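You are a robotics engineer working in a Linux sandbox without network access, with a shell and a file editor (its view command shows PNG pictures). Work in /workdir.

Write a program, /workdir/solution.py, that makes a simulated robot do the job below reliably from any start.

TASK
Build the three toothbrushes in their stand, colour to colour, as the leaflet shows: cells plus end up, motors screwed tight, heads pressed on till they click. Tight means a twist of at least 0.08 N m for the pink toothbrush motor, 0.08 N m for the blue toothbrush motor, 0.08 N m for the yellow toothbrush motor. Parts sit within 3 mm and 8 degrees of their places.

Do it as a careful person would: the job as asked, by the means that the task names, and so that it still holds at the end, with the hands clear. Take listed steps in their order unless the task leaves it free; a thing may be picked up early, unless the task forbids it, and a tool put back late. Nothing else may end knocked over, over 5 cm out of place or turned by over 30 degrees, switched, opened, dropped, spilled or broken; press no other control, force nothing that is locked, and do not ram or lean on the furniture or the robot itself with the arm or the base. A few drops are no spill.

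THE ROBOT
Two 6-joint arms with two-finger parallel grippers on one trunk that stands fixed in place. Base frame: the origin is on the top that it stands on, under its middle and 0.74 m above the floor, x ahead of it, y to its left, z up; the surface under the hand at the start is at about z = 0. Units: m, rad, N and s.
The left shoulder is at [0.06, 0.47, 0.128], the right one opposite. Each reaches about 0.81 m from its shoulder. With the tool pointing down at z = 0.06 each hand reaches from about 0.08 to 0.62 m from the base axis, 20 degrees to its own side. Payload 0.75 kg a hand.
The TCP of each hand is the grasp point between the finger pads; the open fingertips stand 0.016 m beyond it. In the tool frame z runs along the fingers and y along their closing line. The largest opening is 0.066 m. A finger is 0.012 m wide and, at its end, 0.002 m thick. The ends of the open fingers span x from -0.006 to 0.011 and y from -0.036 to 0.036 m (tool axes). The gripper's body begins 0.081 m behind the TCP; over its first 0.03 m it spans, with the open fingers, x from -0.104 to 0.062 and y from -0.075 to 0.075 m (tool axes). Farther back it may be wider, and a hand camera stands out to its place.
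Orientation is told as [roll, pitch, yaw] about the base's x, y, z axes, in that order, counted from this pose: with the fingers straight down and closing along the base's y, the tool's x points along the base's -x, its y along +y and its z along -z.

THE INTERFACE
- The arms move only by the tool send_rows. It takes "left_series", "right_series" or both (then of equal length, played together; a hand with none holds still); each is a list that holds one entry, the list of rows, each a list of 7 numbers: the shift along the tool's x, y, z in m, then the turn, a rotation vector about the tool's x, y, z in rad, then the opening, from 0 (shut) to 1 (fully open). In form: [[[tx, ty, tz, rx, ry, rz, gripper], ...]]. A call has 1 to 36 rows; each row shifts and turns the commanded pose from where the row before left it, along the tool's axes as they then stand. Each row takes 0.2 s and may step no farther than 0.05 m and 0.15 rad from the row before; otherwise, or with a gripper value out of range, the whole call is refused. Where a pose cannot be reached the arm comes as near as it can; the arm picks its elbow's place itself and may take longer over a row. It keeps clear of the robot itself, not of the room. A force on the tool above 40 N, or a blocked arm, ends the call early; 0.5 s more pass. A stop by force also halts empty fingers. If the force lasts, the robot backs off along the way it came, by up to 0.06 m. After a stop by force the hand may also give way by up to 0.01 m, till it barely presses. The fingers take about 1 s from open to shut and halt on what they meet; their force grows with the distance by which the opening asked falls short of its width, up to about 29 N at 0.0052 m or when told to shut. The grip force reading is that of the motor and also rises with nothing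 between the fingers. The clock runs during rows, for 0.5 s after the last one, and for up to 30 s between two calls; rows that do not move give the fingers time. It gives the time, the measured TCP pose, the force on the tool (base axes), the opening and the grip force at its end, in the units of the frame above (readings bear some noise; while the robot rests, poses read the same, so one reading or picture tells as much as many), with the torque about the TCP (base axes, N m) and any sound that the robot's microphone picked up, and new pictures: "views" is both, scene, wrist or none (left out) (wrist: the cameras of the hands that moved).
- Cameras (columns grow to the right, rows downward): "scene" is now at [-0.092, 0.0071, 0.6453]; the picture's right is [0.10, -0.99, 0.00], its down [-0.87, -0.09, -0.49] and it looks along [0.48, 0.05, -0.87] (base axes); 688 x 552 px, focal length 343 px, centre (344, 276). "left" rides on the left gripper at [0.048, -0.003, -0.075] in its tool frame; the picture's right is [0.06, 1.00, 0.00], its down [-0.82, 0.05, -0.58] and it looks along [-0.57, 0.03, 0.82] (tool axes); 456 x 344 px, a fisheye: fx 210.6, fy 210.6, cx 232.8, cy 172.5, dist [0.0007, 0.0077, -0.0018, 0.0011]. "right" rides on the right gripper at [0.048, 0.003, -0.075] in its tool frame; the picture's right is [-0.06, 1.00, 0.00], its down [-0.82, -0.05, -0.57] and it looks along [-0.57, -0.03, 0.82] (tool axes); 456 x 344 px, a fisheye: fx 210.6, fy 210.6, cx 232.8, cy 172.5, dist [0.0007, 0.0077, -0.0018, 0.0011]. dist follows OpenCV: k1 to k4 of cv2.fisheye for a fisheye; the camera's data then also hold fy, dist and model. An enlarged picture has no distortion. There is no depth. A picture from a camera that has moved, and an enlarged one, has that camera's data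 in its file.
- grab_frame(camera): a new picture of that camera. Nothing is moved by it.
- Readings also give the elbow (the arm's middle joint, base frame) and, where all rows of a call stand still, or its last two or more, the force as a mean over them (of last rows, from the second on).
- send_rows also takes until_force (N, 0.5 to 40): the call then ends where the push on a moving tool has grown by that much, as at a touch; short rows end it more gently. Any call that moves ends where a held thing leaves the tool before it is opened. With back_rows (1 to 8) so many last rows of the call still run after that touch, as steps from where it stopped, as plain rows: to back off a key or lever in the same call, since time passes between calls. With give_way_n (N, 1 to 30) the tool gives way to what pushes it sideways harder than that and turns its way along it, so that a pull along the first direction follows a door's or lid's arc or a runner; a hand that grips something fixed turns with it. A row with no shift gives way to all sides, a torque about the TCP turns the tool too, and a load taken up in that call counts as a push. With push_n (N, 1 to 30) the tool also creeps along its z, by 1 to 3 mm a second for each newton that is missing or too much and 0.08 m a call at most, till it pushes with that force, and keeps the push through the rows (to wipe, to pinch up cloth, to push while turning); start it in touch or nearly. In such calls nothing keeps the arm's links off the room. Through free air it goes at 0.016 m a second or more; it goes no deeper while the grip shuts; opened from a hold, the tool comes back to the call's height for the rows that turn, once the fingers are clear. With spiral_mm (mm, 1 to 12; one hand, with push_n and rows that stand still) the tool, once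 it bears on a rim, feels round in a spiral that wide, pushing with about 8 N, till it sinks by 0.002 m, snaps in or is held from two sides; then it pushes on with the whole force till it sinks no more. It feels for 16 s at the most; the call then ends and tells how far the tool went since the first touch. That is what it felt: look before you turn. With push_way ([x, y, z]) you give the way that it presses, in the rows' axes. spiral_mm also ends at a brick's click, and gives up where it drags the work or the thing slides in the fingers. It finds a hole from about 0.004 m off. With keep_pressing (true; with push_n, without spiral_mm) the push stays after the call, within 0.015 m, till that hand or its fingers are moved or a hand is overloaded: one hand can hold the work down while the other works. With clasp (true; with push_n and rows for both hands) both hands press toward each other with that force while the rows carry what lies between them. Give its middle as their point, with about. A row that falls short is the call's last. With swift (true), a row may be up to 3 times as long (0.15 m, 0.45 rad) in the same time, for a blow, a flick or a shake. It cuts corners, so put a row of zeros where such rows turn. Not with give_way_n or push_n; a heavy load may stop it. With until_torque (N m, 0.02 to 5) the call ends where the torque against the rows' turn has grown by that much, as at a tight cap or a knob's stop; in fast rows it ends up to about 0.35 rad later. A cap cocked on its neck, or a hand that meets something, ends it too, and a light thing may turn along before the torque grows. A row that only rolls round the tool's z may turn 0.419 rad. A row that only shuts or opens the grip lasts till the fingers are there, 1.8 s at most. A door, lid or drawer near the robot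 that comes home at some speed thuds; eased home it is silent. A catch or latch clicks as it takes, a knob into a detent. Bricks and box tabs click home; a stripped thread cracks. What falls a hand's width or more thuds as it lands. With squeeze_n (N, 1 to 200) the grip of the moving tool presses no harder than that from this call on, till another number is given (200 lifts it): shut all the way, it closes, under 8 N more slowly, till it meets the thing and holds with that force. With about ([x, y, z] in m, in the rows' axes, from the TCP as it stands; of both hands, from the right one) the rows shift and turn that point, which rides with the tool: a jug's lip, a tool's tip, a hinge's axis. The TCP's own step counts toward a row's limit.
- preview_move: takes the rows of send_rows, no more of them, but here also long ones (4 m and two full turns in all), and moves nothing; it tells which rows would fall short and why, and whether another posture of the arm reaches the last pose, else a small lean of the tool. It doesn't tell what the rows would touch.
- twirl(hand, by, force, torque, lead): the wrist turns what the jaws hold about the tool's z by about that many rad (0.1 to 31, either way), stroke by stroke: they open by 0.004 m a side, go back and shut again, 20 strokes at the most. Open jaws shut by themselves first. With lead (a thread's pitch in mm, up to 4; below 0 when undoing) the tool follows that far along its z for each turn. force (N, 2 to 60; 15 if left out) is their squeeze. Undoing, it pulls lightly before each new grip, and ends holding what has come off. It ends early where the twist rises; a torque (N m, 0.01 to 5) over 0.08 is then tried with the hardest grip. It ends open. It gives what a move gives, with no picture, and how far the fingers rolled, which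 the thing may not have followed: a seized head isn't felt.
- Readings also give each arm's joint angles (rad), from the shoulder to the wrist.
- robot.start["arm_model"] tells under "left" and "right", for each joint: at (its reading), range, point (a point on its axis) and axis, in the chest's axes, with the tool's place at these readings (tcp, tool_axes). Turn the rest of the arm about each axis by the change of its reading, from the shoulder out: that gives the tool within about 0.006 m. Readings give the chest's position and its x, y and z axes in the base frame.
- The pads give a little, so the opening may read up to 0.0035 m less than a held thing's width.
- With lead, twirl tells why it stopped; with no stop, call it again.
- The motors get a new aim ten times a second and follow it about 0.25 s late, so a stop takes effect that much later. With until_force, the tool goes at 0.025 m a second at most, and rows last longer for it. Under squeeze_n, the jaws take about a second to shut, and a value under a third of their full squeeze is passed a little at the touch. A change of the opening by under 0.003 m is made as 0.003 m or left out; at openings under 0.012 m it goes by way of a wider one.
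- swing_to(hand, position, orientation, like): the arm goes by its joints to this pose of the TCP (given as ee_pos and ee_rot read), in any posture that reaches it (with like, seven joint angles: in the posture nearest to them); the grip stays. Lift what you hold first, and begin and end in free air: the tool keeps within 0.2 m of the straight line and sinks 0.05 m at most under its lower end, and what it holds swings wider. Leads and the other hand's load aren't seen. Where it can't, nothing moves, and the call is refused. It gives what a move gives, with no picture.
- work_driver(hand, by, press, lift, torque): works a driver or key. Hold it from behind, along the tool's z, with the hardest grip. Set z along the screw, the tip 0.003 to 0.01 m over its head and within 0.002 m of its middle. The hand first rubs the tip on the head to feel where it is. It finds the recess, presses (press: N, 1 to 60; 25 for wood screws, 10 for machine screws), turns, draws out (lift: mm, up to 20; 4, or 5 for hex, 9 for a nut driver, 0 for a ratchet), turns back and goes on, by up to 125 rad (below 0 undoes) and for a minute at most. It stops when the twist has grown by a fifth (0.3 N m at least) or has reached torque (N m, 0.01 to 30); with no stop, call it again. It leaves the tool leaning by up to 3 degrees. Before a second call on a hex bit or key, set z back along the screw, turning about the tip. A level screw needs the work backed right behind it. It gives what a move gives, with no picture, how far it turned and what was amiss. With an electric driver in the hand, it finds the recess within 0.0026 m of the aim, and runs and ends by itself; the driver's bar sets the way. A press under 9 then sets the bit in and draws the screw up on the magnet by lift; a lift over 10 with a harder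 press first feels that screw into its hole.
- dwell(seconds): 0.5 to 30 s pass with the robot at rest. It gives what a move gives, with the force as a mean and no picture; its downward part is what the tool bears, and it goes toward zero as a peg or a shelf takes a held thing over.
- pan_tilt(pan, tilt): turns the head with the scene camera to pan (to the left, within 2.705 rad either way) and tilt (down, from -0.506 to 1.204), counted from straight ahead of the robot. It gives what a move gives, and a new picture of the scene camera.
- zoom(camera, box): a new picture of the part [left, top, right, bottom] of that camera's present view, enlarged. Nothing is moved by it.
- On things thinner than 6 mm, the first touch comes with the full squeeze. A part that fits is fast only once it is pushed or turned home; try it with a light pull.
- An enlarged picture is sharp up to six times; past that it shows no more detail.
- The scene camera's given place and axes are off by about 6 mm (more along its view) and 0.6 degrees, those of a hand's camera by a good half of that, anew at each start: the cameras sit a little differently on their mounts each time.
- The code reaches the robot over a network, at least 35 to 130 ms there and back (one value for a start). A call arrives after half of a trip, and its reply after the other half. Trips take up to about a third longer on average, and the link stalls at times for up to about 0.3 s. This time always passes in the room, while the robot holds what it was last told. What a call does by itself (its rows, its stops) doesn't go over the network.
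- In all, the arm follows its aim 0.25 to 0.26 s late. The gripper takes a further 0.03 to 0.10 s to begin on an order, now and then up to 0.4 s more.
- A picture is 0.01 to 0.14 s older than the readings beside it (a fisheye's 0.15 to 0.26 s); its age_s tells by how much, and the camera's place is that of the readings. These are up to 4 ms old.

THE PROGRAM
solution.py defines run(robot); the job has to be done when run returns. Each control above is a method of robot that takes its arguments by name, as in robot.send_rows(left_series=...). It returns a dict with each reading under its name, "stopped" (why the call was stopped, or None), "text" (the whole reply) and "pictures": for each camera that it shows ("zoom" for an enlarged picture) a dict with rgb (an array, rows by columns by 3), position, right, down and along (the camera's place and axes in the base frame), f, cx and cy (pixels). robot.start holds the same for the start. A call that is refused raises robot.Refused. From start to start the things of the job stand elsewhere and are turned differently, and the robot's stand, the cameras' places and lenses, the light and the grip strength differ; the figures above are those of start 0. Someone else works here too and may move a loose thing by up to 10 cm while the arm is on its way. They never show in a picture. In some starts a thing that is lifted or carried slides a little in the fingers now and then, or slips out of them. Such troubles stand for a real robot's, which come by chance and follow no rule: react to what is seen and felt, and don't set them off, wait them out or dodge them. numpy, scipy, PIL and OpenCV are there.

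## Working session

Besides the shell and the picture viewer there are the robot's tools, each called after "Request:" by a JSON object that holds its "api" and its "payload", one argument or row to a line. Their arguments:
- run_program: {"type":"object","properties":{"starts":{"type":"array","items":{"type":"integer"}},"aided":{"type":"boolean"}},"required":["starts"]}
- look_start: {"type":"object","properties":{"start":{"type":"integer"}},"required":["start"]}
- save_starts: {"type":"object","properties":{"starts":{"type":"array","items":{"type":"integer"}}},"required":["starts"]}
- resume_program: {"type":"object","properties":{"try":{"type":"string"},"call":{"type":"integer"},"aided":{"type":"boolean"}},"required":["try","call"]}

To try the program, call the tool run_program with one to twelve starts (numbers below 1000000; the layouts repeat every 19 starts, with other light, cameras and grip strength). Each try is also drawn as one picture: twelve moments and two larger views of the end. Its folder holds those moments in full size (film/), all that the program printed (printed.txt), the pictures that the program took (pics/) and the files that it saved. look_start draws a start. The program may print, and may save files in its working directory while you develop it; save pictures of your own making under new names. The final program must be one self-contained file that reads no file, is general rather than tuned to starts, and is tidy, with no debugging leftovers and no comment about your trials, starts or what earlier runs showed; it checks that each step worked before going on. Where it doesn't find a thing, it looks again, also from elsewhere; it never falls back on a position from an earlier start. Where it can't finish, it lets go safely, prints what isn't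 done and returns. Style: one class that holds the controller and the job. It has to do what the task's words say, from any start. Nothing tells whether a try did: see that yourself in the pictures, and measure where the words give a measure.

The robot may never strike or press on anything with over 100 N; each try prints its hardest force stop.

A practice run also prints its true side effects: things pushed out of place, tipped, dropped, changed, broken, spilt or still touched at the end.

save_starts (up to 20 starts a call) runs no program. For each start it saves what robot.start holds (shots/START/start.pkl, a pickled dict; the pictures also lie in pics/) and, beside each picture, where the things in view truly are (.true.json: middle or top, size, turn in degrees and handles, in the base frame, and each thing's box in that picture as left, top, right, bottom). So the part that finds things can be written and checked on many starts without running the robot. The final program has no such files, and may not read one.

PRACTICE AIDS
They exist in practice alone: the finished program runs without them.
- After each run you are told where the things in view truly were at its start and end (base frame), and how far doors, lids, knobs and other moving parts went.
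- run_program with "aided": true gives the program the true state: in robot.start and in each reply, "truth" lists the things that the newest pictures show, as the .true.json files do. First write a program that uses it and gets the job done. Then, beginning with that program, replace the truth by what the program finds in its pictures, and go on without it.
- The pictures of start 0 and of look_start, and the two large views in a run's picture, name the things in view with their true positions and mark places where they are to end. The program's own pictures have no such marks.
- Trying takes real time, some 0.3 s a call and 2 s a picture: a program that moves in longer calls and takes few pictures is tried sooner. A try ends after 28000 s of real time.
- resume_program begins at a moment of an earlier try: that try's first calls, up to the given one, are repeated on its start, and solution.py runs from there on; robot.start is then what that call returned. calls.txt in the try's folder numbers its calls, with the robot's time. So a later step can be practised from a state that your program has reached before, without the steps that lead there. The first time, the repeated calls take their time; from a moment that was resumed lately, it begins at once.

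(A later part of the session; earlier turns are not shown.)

```bash
cd /workdir; cat src/a_geometry.py src/b_things.py
```

```text
"""Builds three battery toothbrushes in their stand with a two-armed robot.

The world frame is that of the work board: its origin lies on the table under the middle of the stand, y runs along
the stand towards the pink pocket and x points away from the labels. A part's own frame has its origin in the middle
of its foot and z along its axis. Poses are 4 x 4 matrices, units are m, rad and N.
"""
from functools import cache, partial
from itertools import combinations
from types import SimpleNamespace as Record

import cv2
import numpy as np
from scipy.spatial import ConvexHull
from scipy.spatial.transform import Rotation

X, Y, Z = np.eye(3)
PINK, BLUE, YELLOW, PURPLE, WHITE, BLACK, GREEN, WOOD = range(8)
ANY, SHADE = -1, -2


# ---------------------------------------------------------------------------------------------------------------------
# Poses

def frame(position=(0, 0, 0), axes=np.eye(3)):
    pose = np.eye(4)
    pose[:3, 3], pose[:3, :3] = position, axes
    return pose


def rotation(vector):
    return cv2.Rodrigues(np.asarray(vector, float))[0]


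def inverse(pose):
    return frame(-pose[:3, :3].T @ pose[:3, 3], pose[:3, :3].T)


def apply(pose, points):
    return np.asarray(points, float) @ pose[:3, :3].T + pose[:3, 3]


def norm(vectors):
    return np.sqrt(np.sum(np.square(vectors), axis=-1))


def unit(vectors):
    return np.asarray(vectors, float) / np.maximum(norm(vectors), 1e-12)[..., None]


def cross(a, b):
    return a[..., [1, 2, 0]] * b[..., [2, 0, 1]] - a[..., [2, 0, 1]] * b[..., [1, 2, 0]]


def angle_between(a, b):
    return np.arccos(np.clip(unit(a) @ unit(b), -1, 1))


def turn_onto(a, b):
    """The least rotation that takes direction a to direction b."""
    return rotation(unit(cross(a, b)) * angle_between(a, b))


def shifted(pose, shift):
    return frame(pose[:3, 3] + shift, pose[:3, :3])


def nudged(pose, step):
    """The pose shifted by step[:3] and turned about its own origin by step[3:], both in the outer axes."""
    return frame(pose[:3, 3] + step[:3], rotation(step[3:]) @ pose[:3, :3])


def offset(pose, reference):
    """The step that nudges the reference to the pose."""
    turn = Rotation.from_matrix(pose[:3, :3] @ reference[:3, :3].T).as_rotvec()
    return np.concatenate([pose[:3, 3] - reference[:3, 3], turn])


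def lever(arm):
    """Turns a step about a pivot into the step of a pose whose origin lies at the end of this arm from the pivot."""
    return np.eye(6) + np.pad(cross(np.eye(3), arm).T, [(0, 3), (3, 0)])


def flattened(pose):
    return frame(pose[:3, 3] * [1, 1, 0], rotation(np.arctan2(pose[1, 0], pose[0, 0]) * Z))


def lattice(*ranges):
    return np.stack(np.meshgrid(*ranges, indexing='ij'), axis=-1).reshape(-1, len(ranges))


def ramp(value, zero, one):
    return np.clip((value - zero) / (one - zero), 0, 1)


# ---------------------------------------------------------------------------------------------------------------------
# Shapes: convex solids and flat marks, each with its colour and the colour expected beyond its outline.
# A solid of ANY colour is not looked for; it only hides other things.

def solid(points, colour, beyond=ANY):
    points = np.asarray(points, float)
    hull = ConvexHull(points)
    planes, face = np.unique(hull.equations.round(6), axis=0, return_inverse=True)
    face = face.ravel()
    edges = np.array([(*np.delete(hull.simplices[i], k), face[i], face[j]) for i, row in enumerate(hull.neighbors)
                      for k, j in enumerate(row) if i < j and face[i] != face[j]])
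    centre = (points.max(0) + points.min(0)) / 2
    return Record(points=points[hull.vertices], planes=planes, ends=points[edges[:, :2]], faces=edges[:, 2:],
                  centre=centre, radius=norm(points - centre).max(), colour=colour, beyond=beyond)


def mark(corners, facing, colour, beyond):
    """A flat patch of this colour or, with SHADE beyond, a hole in a face of this colour."""
    corners = np.asarray(corners, float)
    return Record(points=corners, planes=None, ends=np.stack([corners, np.roll(corners, -1, 0)], 1), facing=facing,
                  centre=corners.mean(0), colour=colour, beyond=beyond)


def circle(radius, height, at=(0, 0), sides=24):
    angles = np.arange(sides) * 2 * np.pi / sides
    return np.column_stack([at[0] + radius * np.cos(angles), at[1] + radius * np.sin(angles), np.full(sides, height)])


def rounded_square(half_x, half_y, height, power):
    points = circle(1, height, sides=32)
    points[:, :2] = np.sign(points[:, :2]) * np.abs(points[:, :2]) ** (2 / power) * [half_x, half_y]
    return points


def rectangle(xs, ys, height):
    return np.array([(xs[0], ys[0], height), (xs[1], ys[0], height), (xs[1], ys[1], height), (xs[0], ys[1], height)])


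def lathe(profile, colour, beyond=ANY, at=(0, 0)):
    return solid(np.vstack([circle(radius, height, at) for radius, height in profile]), colour, beyond)


def block(xs, ys, zs, colour, beyond=ANY, bevel=0.0):
    corners = np.vstack([rectangle(xs, ys, z) for z in zs])
    inward = np.sign(corners.mean(0) - corners) * bevel
    return solid(np.vstack([corners + inward * (1 - axis) for axis in (X, Y, Z)]), colour, beyond)


def moved(shape, pose):
    if shape.planes is None:
        return mark(apply(pose, shape.points), pose[:3, :3] @ shape.facing, shape.colour, shape.beyond)
    return solid(apply(pose, shape.points), shape.colour, shape.beyond)


def silhouette(shape, eye):
    """The edges that make up the shape's outline as seen from the eye."""
    if shape.planes is None:
        return shape.ends if unit(eye - shape.centre) @ shape.facing > 0.2 else shape.ends[:0]
    front = shape.planes[:, :3] @ eye + shape.planes[:, 3] > 0
    return shape.ends[front[shape.faces[:, 0]] != front[shape.faces[:, 1]]]


def hidden_by(shapes, eye, points, slack=0.0005):
    """Which of the points lie behind or within one of the solids."""
    rays = points - eye
    length = norm(rays)
    hidden = np.zeros(len(points), bool)
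    for shape in shapes:
        if shape.planes is None:
            continue
        towards = shape.centre - eye
        near = towards @ towards - (rays @ towards / length) ** 2 < shape.radius ** 2
        if near.any():
            start = shape.planes[:, :3] @ eye + shape.planes[:, 3] + slack / 2
            slope = rays[near] @ shape.planes[:, :3].T + 1e-12
            crossing = -start / slope
            enter = np.where(slope < 0, crossing, 0).max(1)
            leave = np.where(slope > 0, crossing, np.inf).min(1)
            hidden[near] |= (enter < leave) & (enter < 1 - slack / length[near])
    return hidden


# ---------------------------------------------------------------------------------------------------------------------
# The things of the job

COLOUR_NAMES = {PINK: 'pink', BLUE: 'blue', YELLOW: 'yellow', PURPLE: 'dry'}
POCKET_Y = {PINK: 0.062, BLUE: 0.0, YELLOW: -0.062}
BOARD_HALF, BOARD_TOP, STAND_TOP = np.array([0.095, 0.280]), 0.014, 0.050
HOLDER_Y = (0.135, 0.191, 0.247)


def board_shapes():
    shapes = [block((-0.0301, 0.0301), (-0.0941, 0.0941), (BOARD_TOP, STAND_TOP), WHITE, GREEN, 0.0013),
              block((-0.0343, 0.0343), (-0.0985, 0.0985), (BOARD_TOP, 0.019), ANY),
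              mark(rectangle((-0.092, 0.092), (-0.2769, 0.2769), 0.0143), Z, GREEN, WOOD)]
    for y in HOLDER_Y:
        shapes += [block((0.0451, 0.0749), (y - 0.0168, y + 0.0168), (BOARD_TOP, 0.022), ANY),
                   lathe([(0.0115, BOARD_TOP), (0.0115, 0.028)], BLACK, GREEN, (-0.030, y)),
                   lathe([(0.009, BOARD_TOP), (0.009, 0.024)], BLACK, GREEN, (0.060, -y))]
    for colour, y in POCKET_Y.items():
        front = rectangle((0.0236, 0.0465), (y - 0.0172, y + 0.0172), -0.0301)[:, ::-1]
        shapes += [mark(rectangle((-0.0263, -0.0156), (y - 0.0128, y + 0.0128), STAND_TOP), Z, colour, WHITE),
                   mark(front, -X, colour, WHITE)]
    return shapes


def part_shapes(kind, colour):
    if kind == 'handle':
        body = [rounded_square(0.0111 - inset, 0.0130 - inset, height, 3.2)
                for inset, height in ((0.0016, 0), (0, 0.002), (0, 0.0605), (0.0016, 0.0623))]
        return [solid(np.vstack(body), colour), lathe([(0.0095, 0.0615), (0.0095, 0.070)], WHITE),
                mark(circle(0.0075, 0.070), Z, WHITE, SHADE)]
    if kind == 'cell':
        return [lathe([(0.007, 0.0008), (0.007, 0.0338)], PURPLE), lathe([(0.007, 0.0338), (0.007, 0.0482)], WHITE)]
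    if kind == 'motor':
        return [lathe([(0.0126, 0), (0.0126, 0.034), (0.009, 0.0598)], colour),
                lathe([(0.004, 0.059), (0.004, 0.080), (0.0024, 0.082)], WHITE)]
    if kind == 'ring':
        return [lathe([(0.009, 0), (0.009, 0.008)], colour), mark(circle(0.0045, 0.008), Z, colour, SHADE),
                mark(circle(0.0045, 0), -Z, colour, SHADE)]
    return [lathe([(0.0071, 0), (0.0071, 0.015)], WHITE), lathe([(0.0071, 0.015), (0.0058, 0.0267)], colour),
            lathe([(0.0058, 0.0267), (0.0032, 0.039)], WHITE), lathe([(0.0032, 0.038), (0.0029, 0.053)], WHITE),
            block((-0.0022, 0.0028), (-0.0053, 0.0053), (0.052, 0.0753), WHITE, bevel=0.001),
            block((-0.011, -0.0022), (-0.0042, 0.0042), (0.0565, 0.0728), colour)]


BOARD = board_shapes()


# The parts in the leaflet's order.
#   bulk      cylinders (radius, from, to) that fill the part
#   grips     where the pads may take it, the best first: the height on the part, the place of its axis beside the
#             pads' middle and along the tool's z, and its width there
#   rim, mouth, seat, home
#             the heights of its foot where it may first touch, where it must be lined up best, where it is let go and
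#             where it ends
#   entry     how far below the mouth it has surely gone in
#   fits      the numbers of the SPINS at which it fits; symmetry: after how many of them it looks the same again
SPINS = np.radians(np.arange(0, 360, 15))
FORMS = {
    'handle': Record(length=0.070, bulk=[(0.013, 0, 0.062), (0.0095, 0.062, 0.070)],
                     grips=[(0.050, 0, 0.009, 0.026), (0.040, 0, 0.009, 0.026)],
                     rim=STAND_TOP, mouth=STAND_TOP, seat=0.026, home=0.026, entry=0.004, fits=[0, 12], symmetry=12),
    'cell': Record(length=0.050, bulk=[(0.007, 0, 0.050)],
                   grips=[(0.042, 0, 0.0115, 0.014), (0.042, 0, 0.0135, 0.014), (0.025, 0, 0.012, 0.014),
                          (0.033, 0, 0.013, 0.014), (0.012, 0, 0.013, 0.014)],
                   rim=0.096, mouth=0.096, seat=0.060, home=0.057, entry=0.004, fits=range(24), symmetry=1),
    'motor': Record(length=0.082, bulk=[(0.0126, 0, 0.045), (0.0105, 0.045, 0.060), (0.004, 0.060, 0.082)],
                    grips=[(0.029, 0, 0.009, 0.025), (0.017, 0, 0.0115, 0.025), (0.042, 0, 0.0115, 0.024),
                           (0.071, 0, 0.012, 0.008)],
                    rim=0.107, mouth=0.096, seat=0.094, home=0.087, entry=0.0013, fits=range(24), symmetry=1),
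    'ring': Record(length=0.008, bulk=[(0.009, 0, 0.008)],
                   grips=[(0.0045, 0, 0.0135, 0.018), (0.0045, -0.0024, 0.0135, 0.018), (0.0045, 0.0024, 0.0135, 0.018)],
                   rim=0.169, mouth=0.169, seat=0.149, home=0.147, entry=0.004, fits=range(24), symmetry=1),
    'head': Record(length=0.075, bulk=[(0.007, 0, 0.035), (0.005, 0.035, 0.052), (0.009, 0.052, 0.075)],
                   grips=[(0.012, 0, 0.009, 0.014), (0.013, 0, 0.0125, 0.014)],
                   rim=0.169, mouth=0.169, seat=0.1555, home=0.1555, entry=0.0022, fits=[0], symmetry=24)}
KINDS = list(FORMS)

# Screwing: the height of the fingertips on the motor, their opening before it, the pitch in mm and the twist in N m.
# Tightening turns the handle to the end of its play in the pocket; the head is set on half way to that.
TWIRL_HEIGHT, TWIRL_OPENING, THREAD_PITCH, TIGHT_TWIST = 0.039, 0.036, 2, 0.12
HEAD_TURN = -0.035

# The white stems on which motor and head sit, as radius and height: the handle's neck and the motor's shaft.
STEMS = {'motor': (0.0095, 0.096), 'head': (0.004, 0.164)}


def make_part(kind, colour):
    return Record(kind=kind, colour=colour, name=f'{COLOUR_NAMES[colour]} {kind}', form=FORMS[kind],
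                  shapes=part_shapes(kind, colour), pose=None, pocket=None, done=False)


def corners(part, pose):
    return apply(pose, np.vstack([shape.points for shape in part.shapes]))


def over_pocket(pocket, height):
    return frame((0, POCKET_Y[pocket], height))


def over_handle(part):
    """The part's place in the finished toothbrush, in the handle's frame."""
    return frame((part.form.home - FORMS['handle'].home) * Z)


def ground(points):
    """The height of the board or the table under the points."""
    return np.where(np.all(np.abs(points[..., :2]) < BOARD_HALF, axis=-1), BOARD_TOP, 0.0)


def standing(spots):
    """The poses of a part that stands on these spots."""
    poses = np.tile(np.eye(4), (len(spots), 1, 1))
    poses[:, :2, 3], poses[:, 2, 3] = spots, ground(spots)
    return poses


def lying(form, spots, heading):
    """The poses of a part that lies with its middle over these spots, its top towards the heading and its x down."""
    along, (radius, _, _) = rotation(heading * Z) @ X, form.bulk[0]
    body = max(high for size, _, high in form.bulk if size > 0.75 * radius)
    middles = np.column_stack([spots, np.zeros(len(spots))])
    foot, top = (middles + along * (height - form.length / 2) for height in (0, body))
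    foot[:, 2], top[:, 2] = ground(foot) + radius, ground(top) + radius
    poses = np.tile(np.eye(4), (len(spots), 1, 1))
    poses[:, :3, 1], poses[:, :3, 2], poses[:, :3, 3] = cross(Z, along), unit(top - foot), foot
    poses[:, :3, 0] = cross(poses[:, :3, 1], poses[:, :3, 2])
    return poses
```

```bash
cd /workdir; cat src/c_vision.py src/d_arm.py
```

```text
# ---------------------------------------------------------------------------------------------------------------------
# Pictures

DEPTH_DOUBT, LEAN_DOUBT = 0.02, 0.03


def colour_shares(rgb):
    """How well each pixel matches each of the eight colours, from 0 to 1."""
    hue, saturation, value = cv2.split(cv2.cvtColor(rgb, cv2.COLOR_RGB2HSV))
    hue = np.where(hue < 15, hue + 360, hue)
    lit = ramp(value, 0.10, 0.18)

    def band(a, b, c, d):
        return np.minimum(ramp(hue, a, b), ramp(hue, d, c))
    return np.dstack([
        band(298, 315, 364, 375) * ramp(saturation, 0.15, 0.28) * lit,
        band(188, 198, 224, 236) * ramp(saturation, 0.25, 0.42) * lit,
        band(41, 47, 66, 80) * ramp(saturation, 0.42, 0.62) * lit,
        band(232, 244, 285, 300) * ramp(saturation, 0.22, 0.38) * lit,
        ramp(saturation, 0.27, 0.15) * ramp(value, 0.18, 0.30),
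        ramp(value, 0.33, 0.22) * ramp(saturation * value, 0.11, 0.06),
        band(85, 110, 178, 192) * ramp(saturation, 0.10, 0.20) * ramp(value, 0.06, 0.12),
        band(15, 22, 42, 48) * ramp(saturation, 0.18, 0.30) * lit]).astype(np.float32)


def white_gains(rgb):
    """Channel gains that take the colour cast out of a camera's pictures."""
    _, saturation, value = cv2.split(cv2.cvtColor(rgb, cv2.COLOR_RGB2HSV))
    pale = rgb[(saturation < 55) & (value > 130) & (value < 245)]
    white = np.median(pale, axis=0) if len(pale) > 200 else np.ones(3)
    return white.mean() / white


def told_pose(picture):
    """The camera's pose in the base frame as the robot tells it."""
    u, _, v = np.linalg.svd(np.column_stack([picture['right'], picture['down'], picture['along']]))
    return frame(picture['position'], u @ v)


def make_view(picture, gains, pose):
    """A picture made ready for measuring; covers lists the (shapes, pose) of what may hide things in it."""
    rgb = cv2.GaussianBlur(picture['rgb'].astype(np.float32) * np.float32(gains / 255), (0, 0), 0.6)
    return Record(rgb=rgb, pose=pose, f=picture['f'], centre=np.array([picture['cx'], picture['cy']]) - 0.45,
                  dist=picture['dist'] if picture.get('model') == 'fisheye' else None,
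                  size=np.array(rgb.shape[1::-1]), covers=[])


def project(view, points):
    local = (points - view.pose[:3, 3]) @ view.pose[:3, :3]
    if view.dist is None:
        scale = 1 / np.maximum(local[..., 2], 1e-4)
    else:
        radius = norm(local[..., :2]) + 1e-12
        angle = np.minimum(np.arctan2(radius, local[..., 2]), 1.45)
        scale = angle * np.polyval([*view.dist[::-1], 1], angle ** 2) / radius
    return view.f * scale[..., None] * local[..., :2] + view.centre


def rays(view, pixels):
    """The directions in which the pixels look."""
    flat = (np.asarray(pixels, float) - view.centre) / view.f
    if view.dist is None:
        return unit(np.concatenate([flat, np.ones_like(flat[..., :1])], axis=-1)) @ view.pose[:3, :3].T
    angle = bent = norm(flat)[..., None]
    for _ in range(3):
        angle = bent / np.polyval([*view.dist[::-1], 1], angle ** 2)
    return np.concatenate([unit(flat) * np.sin(angle), np.cos(angle)], axis=-1) @ view.pose[:3, :3].T


def in_picture(view, pixels, margin=3):
    inside = np.all((pixels > margin) & (pixels < view.size - 1 - margin), axis=-1)
    return inside if view.dist is None else inside & (norm(pixels - view.centre) < 1.08 * view.f)


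def covered(view, points, covers):
    hidden = np.zeros(len(points), bool)
    for shapes, pose in covers:
        back = inverse(pose)
        hidden |= hidden_by(shapes, apply(back, view.pose[:3, 3]), apply(back, points))
    return hidden


def outline(view, shapes, pose, covers, spacing):
    """The visible points of the shapes' outlines; rows of point, outward direction, colour, colour beyond, shape."""
    eye = apply(inverse(pose), view.pose[:3, 3])
    rows = [np.zeros((0, 9))]
    for number, shape in enumerate(shapes):
        ends = silhouette(shape, eye)
        if shape.colour == ANY or not len(ends):
            continue
        along = ends[:, 1] - ends[:, 0]
        spans = norm(cross(unit(ends[:, 0] - eye), unit(ends[:, 1] - eye))) * view.f / spacing + 1e-9
        total = np.cumsum(spans)
        at = np.arange(0.5, total[-1], max(1, total[-1] / 160))
        edge = np.searchsorted(total, at)
        points = ends[edge, 1] - along[edge] * ((total[edge] - at) / spans[edge])[:, None]
        outward = unit(cross(points - eye, along[edge]))
        outward *= np.sign(np.sum(outward * (points - shape.centre), axis=1))[:, None]
        if shape.beyond == SHADE:
            outward = -outward
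        rows.append(np.hstack([points, outward, np.tile([shape.colour, shape.beyond, number], (len(points), 1))]))
    rows = np.vstack(rows)
    rows = rows[in_picture(view, project(view, apply(pose, rows[:, :3])))]
    return rows[~covered(view, apply(pose, rows[:, :3]), [(shapes, pose), *view.covers, *covers])]


def find_edges(view, rows, pose, reach, lenience):
    """Searches up to reach pixels across each outline point; gives the edge pixels, normals and qualities.

    With lenience, an edge counts that much although white looks tinted or the same colour lies beyond it.
    """
    points, outward = apply(pose, rows[:, :3]), rows[:, 3:6] @ pose[:3, :3].T
    at = project(view, points)
    tangent = unit(project(view, points + 1e-5 * cross(unit(points - view.pose[:3, 3]), outward)) - at)
    normal = tangent[:, ::-1] * [1, -1]
    normal *= np.sign(np.sum(normal * (project(view, points + 1e-5 * outward) - at), axis=1))[:, None]
    pad, count = 3, 2 * reach + 1
    steps = np.arange(-reach - pad, reach + pad + 1)
    grid = at[:, None] + steps[:, None] * normal[:, None]
    rgb = sum(cv2.remap(view.rgb, (grid + k * tangent[:, None]).astype(np.float32), None, cv2.INTER_LINEAR,
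                        borderMode=cv2.BORDER_REPLICATE) for k in (-1, 0, 1)) / 3
    shares = colour_shares(rgb)
    index, colour, beyond = np.arange(len(rows)), rows[:, 6].astype(int), rows[:, 7].astype(int)
    own = shares[index, :, colour]
    other = np.where((beyond < 0)[:, None], 1 - own, shares[index, :, beyond])
    bright = rgb.max(axis=2) + 0.01
    other = np.maximum(other, (beyond == SHADE)[:, None] * ramp(bright.max(axis=1)[:, None] / bright, 1.15, 1.6))
    own, other = np.maximum(own, lenience * (colour == WHITE)[:, None]), np.maximum(other, lenience)
    slope = norm(rgb[:, 2:] - rgb[:, :-2])
    before, peak, after = (slope[:, pad + k:pad + k + count] for k in (-2, -1, 0))
    quality = (np.maximum(own[:, :count], own[:, 1:count + 1])
               * np.maximum(other[:, 2 * pad:], other[:, 2 * pad - 1:-1])
               * ramp(peak, 0.02, 0.12) * (peak >= before) * (peak >= after) * in_picture(view, grid[:, pad:-pad], 2))
    best = np.argmax(quality * (0.3 + peak) * np.exp(-0.5 * (steps[pad:-pad] / reach) ** 2), axis=1)
    a, b, c = before[index, best], peak[index, best], after[index, best]
    shift = best - reach + np.clip(0.5 * (a - c) / np.minimum(a - 2 * b + c, -1e-6), -0.5, 0.5)
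    return at + shift[:, None] * normal, normal, quality[index, best]


def fit(views, shapes, start, spread, reaches=(12, 6, 3, 2), covers=(), spacing=5, lenience=0.0):
    """Moves the shapes from the start pose till their outlines lie on the edges in the views.

    spread is the covariance of the start pose. The result holds the pose, the information that the edges give on it,
    the number of outline points that should be visible (expected), how many of them met an edge (hits), their share
    and their middle.
    """
    pose, weight = start, np.linalg.inv(spread)
    corners = apply(start, np.vstack([shape.points for shape in shapes]))
    views = [view for view in views if in_picture(view, project(view, corners), -20).any()]
    for reach in reaches:
        expected, seen = 0, []
        for view in views:
            rows = outline(view, shapes, pose, covers, spacing)
            expected += len(rows)
            if len(rows):
                pixels, normals, quality = find_edges(view, rows, pose, reach, lenience)
                good = quality > 0.2
                seen.append((view, rows[good], pixels[good], normals[good], quality[good]))
        for scale in (0.6 * reach, 0.3 * reach, max(0.15 * reach, 0.5)):
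            information, gradient, hits = np.zeros((6, 6)), np.zeros(6), 0
            for view, rows, pixels, normals, quality in seen:
                points = apply(pose, rows[:, :3])
                moved = np.sum((project(view, points + 1e-5 * np.eye(4, 3)[:, None]) - pixels) * normals, axis=-1)
                errors, slopes = moved[3], (moved[:3] - moved[3]).T / 1e-5
                slopes = np.hstack([slopes, cross(points - pose[:3, 3], slopes)])
                weighted = slopes.T * quality / (1 + (errors / scale) ** 2) ** 2 / max(scale, 1) ** 2
                information += weighted @ slopes
                gradient += weighted @ errors
                hits += np.sum(np.exp(-errors ** 2 / 2))
            pose = nudged(pose, -np.linalg.solve(information + weight, gradient + weight @ offset(pose, start)))
    middle = apply(pose, np.vstack([rows[:, :3] for _, rows, *_ in seen]).mean(0)) if hits else pose[:3, 3]
    return Record(pose=pose, information=information, hits=hits, expected=expected, share=hits / max(expected, 1), middle=middle)


def fit_near(view, shapes, start, spread, reaches, covers, lenience):
    """Fits the shapes in one view. That tells poorly how far off they are and how they lean towards the camera, so in
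    this the start pose keeps its say."""
    found = fit([view], shapes, start, spread, reaches, covers, 4, lenience)
    ray, doubt = found.middle - view.pose[:3, 3], np.zeros((6, 6))
    doubt[:3, :3], doubt[3:, 3:] = DEPTH_DOUBT ** 2 * np.outer(ray, ray), LEAN_DOUBT ** 2 * (np.eye(3) - np.outer(*unit([ray, ray])))
    pivot = lever(found.pose[:3, 3] - found.middle)
    found.pose = nudged(start, spread @ np.linalg.solve(spread + pivot @ doubt @ pivot.T, offset(found.pose, start)))
    return found


# ---------------------------------------------------------------------------------------------------------------------
# The arms. Joint angles come in two kinds: as read from the motors, and true, with the estimated errors added.

TOOL_DOWN = np.diag([-1.0, 1.0, -1.0])
JOINTS = [0, 1, 3, 4, 5, 6]
JOINT_PLAY = np.array([0.0028, 0.0023, 0.0075, 0.0035, 0.0038, 0.0035])
PLAY_PER_LOAD = np.array([0, 0.0018, 0, 0, 0, 0])
GIVE_PER_LOAD = np.array([0, 0.0030, 0.0023, 0.012, 0.008, 0])
JOG_SCATTER = np.array([0.0012, 0.0020, 0.0015, 0.003, 0.003, 0.003])
BASE, OFFSETS, SAG, EYE, LOCAL = slice(0, 6), slice(6, 12), slice(12, 16), slice(16, 22), slice(22, 28)
ERROR_SPREAD = np.array([0.012, 0.012, 0.004, 0.010, 0.014, 0.030, 0.008, 0.008, 0.010, 0.040, 0.025, 0.035,
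                         0.002, 0.003, 0.006, 0.006, 0.004, 0.004, 0.005, 0.004, 0.004, 0.004,
                         0.0008, 0.0008, 0.001, 0.002, 0.002, 0.002])
BOARD_DRIFT = np.array([0.0004, 0.0004, 0.0002, 0.0005, 0.0005, 0.001])


def tool_reading(reply, name):
    turn = Rotation.from_euler('xyz', reply[name + '_ee_rot']).as_matrix()
    return frame(reply[name + '_ee_pos'], turn @ TOOL_DOWN)


def make_arm(start, name):
    model = start['arm_model'][name]
    points, tcp = np.array(model['point'])[JOINTS], np.array(model['tcp'])
    angles, side = np.array(model['at'])[JOINTS], -np.sign(model['axis'][0][2])
    upper = points[2] - points[1]
    heading = rotation(-side * angles[0] * Z) @ X
    return Record(name=name, side=side, limits=np.array(model['range'])[JOINTS],
                  shoulder=points[1] + start['chest position'], lean=np.arctan2(upper @ heading, upper[2]) - angles[1],
                  lengths=(norm(upper), norm(points[4] - points[2]), norm(tcp - points[4])),
                  eye=inverse(tool_reading(start, name)) @ told_pose(start['pictures'][name]),
                  base=np.eye(4), errors=np.zeros(len(ERROR_SPREAD)), spread=np.diag(ERROR_SPREAD ** 2), sighted=None,
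                  read=None, aim=None, way=np.zeros(6), trim=np.zeros(6), grip=1.0, opening=None, load=None,
                  shunned=[], barred=[])


def turns(axis, angles):
    skew = cross(np.eye(3), axis)
    angles = np.asarray(angles)[..., None, None]
    return np.eye(3) + np.sin(angles) * skew + (1 - np.cos(angles)) * (skew @ skew)


def links(arm, joints):
    """Elbow, wrist, tool pose and the joints' gravity loads in the base frame, for any number of joint vectors."""
    q = np.moveaxis(joints, -1, 0)
    spin = -arm.side * Z
    waist = turns(spin, q[0])
    upper = (waist @ turns(Y, q[1] + arm.lean))[..., 2] * arm.lengths[0]
    forearm = waist @ turns(Y, q[1] + q[2]) @ turns(spin, q[3])
    axes = forearm @ turns(Y, q[4]) @ turns(spin, q[5])
    fore, hand = forearm[..., 2] * arm.lengths[1], axes[..., 2] * arm.lengths[2]
    tool = np.zeros(q.shape[1:] + (4, 4))
    tool[..., :3, :3], tool[..., :3, 3], tool[..., 3, 3] = axes, arm.shoulder + upper + fore + hand, 1
    moments = (20 * upper + 12.5 * fore + 4.4 * hand, 12.5 * fore + 4.4 * hand, 4.4 * hand, 4.4 * hand)
    hinges = (waist[..., 1], waist[..., 1], forearm @ spin, forearm[..., 1])
    loads = np.stack([np.sum(hinge * cross(moment, -Z), axis=-1) for hinge, moment in zip(hinges, moments)], axis=-1)
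    return Record(elbow=arm.shoulder + upper, wrist=arm.shoulder + upper + fore, tool=tool, loads=loads)


def solve_joints(arm, tools):
    """The joint angles, elbow up, for any number of tool poses in the base frame; out of reach the arm is straight."""
    upper, fore, hand = arm.lengths
    wrist = tools[..., :3, 3] - tools[..., :3, 2] * hand - arm.shoulder
    heading, distance = np.arctan2(wrist[..., 1], wrist[..., 0]), norm(wrist)
    pitch = np.arctan2(norm(wrist[..., :2]), wrist[..., 2])

    def corner(near, far):
        return np.arccos(np.clip((near ** 2 + distance ** 2 - far ** 2) / (2 * near * distance), -1, 1))
    shoulder, forearm = pitch - corner(upper, fore) - arm.lean, pitch + corner(fore, upper)
    rest = np.swapaxes(turns(Z, heading) @ turns(Y, forearm), -1, -2) @ tools[..., :3, :3]
    return np.stack([-arm.side * heading, shoulder, forearm - shoulder,
                     -arm.side * np.arctan2(rest[..., 1, 2], rest[..., 0, 2]),
                     np.arccos(np.clip(rest[..., 2, 2], -1, 1)),
                     -arm.side * np.arctan2(rest[..., 2, 1], -rest[..., 2, 0])], axis=-1)


def lead(arm, joints):
    """How far the soft joints' aims must lie from these readings, against gravity and friction."""
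    loads = np.pad(links(arm, joints).loads, 1)
    return arm.way * (JOINT_PLAY + PLAY_PER_LOAD * np.abs(loads)) - GIVE_PER_LOAD * loads


def rows_to(arm, aim):
    """The rows that take the arm's aim to these joint angles."""
    change = offset(links(arm, aim).tool, links(arm, arm.aim).tool)
    count = int(np.ceil(max(norm(change[:3]) / 0.046, norm(change[3:]) / 0.14, 1)))
    tools, arm.aim = links(arm, np.linspace(arm.aim, aim, count + 1)).tool, aim
    return [[*offset(inverse(a) @ b, np.eye(4)).tolist(), arm.grip] for a, b in zip(tools, tools[1:])]


def joint_errors(arm, joints, errors):
    sag = links(arm, joints).loads * errors[SAG]
    return errors[OFFSETS] + errors[LOCAL] + np.pad(sag, [(0, 0)] * (sag.ndim - 1) + [(1, 1)])


def base_pose(arm, errors):
    """Where the base frame lies in the world, as far as this arm is concerned."""
    return nudged(arm.base @ frame(arm.shoulder), errors[BASE]) @ frame(-arm.shoulder)


def true_joints(arm):
    return arm.read + joint_errors(arm, arm.read, arm.errors)


def read_joints(arm, joints):
    """What the motors read when the joints truly stand at these angles."""
    return joints - joint_errors(arm, joints - joint_errors(arm, joints, arm.errors), arm.errors)


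def tool_pose(arm, joints=None):
    return base_pose(arm, arm.errors) @ links(arm, true_joints(arm) if joints is None else joints).tool


def joints_for(arm, tools):
    return solve_joints(arm, inverse(base_pose(arm, arm.errors)) @ tools)


def eye_pose(arm, errors):
    """The hand camera's pose in the tool frame."""
    return nudged(arm.eye, errors[EYE])


def camera_pose(arm, errors):
    tool = links(arm, arm.read + joint_errors(arm, arm.read, errors)).tool
    return base_pose(arm, errors) @ tool @ eye_pose(arm, errors)


def forget_local_errors(arm):
    """The part of the joint errors that no rule explains fades as the arm moves away from its last sighting."""
    kept = 0.0 if arm.sighted is None else np.exp(-norm(arm.read - arm.sighted) / 1.5)
    fade = np.ones(len(arm.errors))
    fade[LOCAL] = kept
    arm.errors = arm.errors * fade
    arm.spread = arm.spread * np.outer(fade, fade) + np.diag((1 - fade ** 2) * ERROR_SPREAD ** 2)
    arm.spread[BASE, BASE] += np.diag(BOARD_DRIFT ** 2)
    arm.sighted = arm.read


def error_slopes(arm, seen_pose):
    """How the pose seen_pose(errors) changes with each of the arm's errors."""
    now = seen_pose(arm.errors)
    steps = np.eye(len(arm.errors)) * 1e-6
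    return np.column_stack([offset(seen_pose(arm.errors + step), now) / 1e-6 for step in steps])


def learn_errors(arm, slopes, found, information):
    """Kalman update of the arm's errors from a pose that was found this step away from where it was expected."""
    gain = arm.spread @ slopes.T @ np.linalg.solve(np.eye(6) + information @ slopes @ arm.spread @ slopes.T, information)
    arm.errors = arm.errors + gain @ found
    arm.spread = arm.spread - gain @ slopes @ arm.spread
    arm.spread = (arm.spread + arm.spread.T) / 2
```

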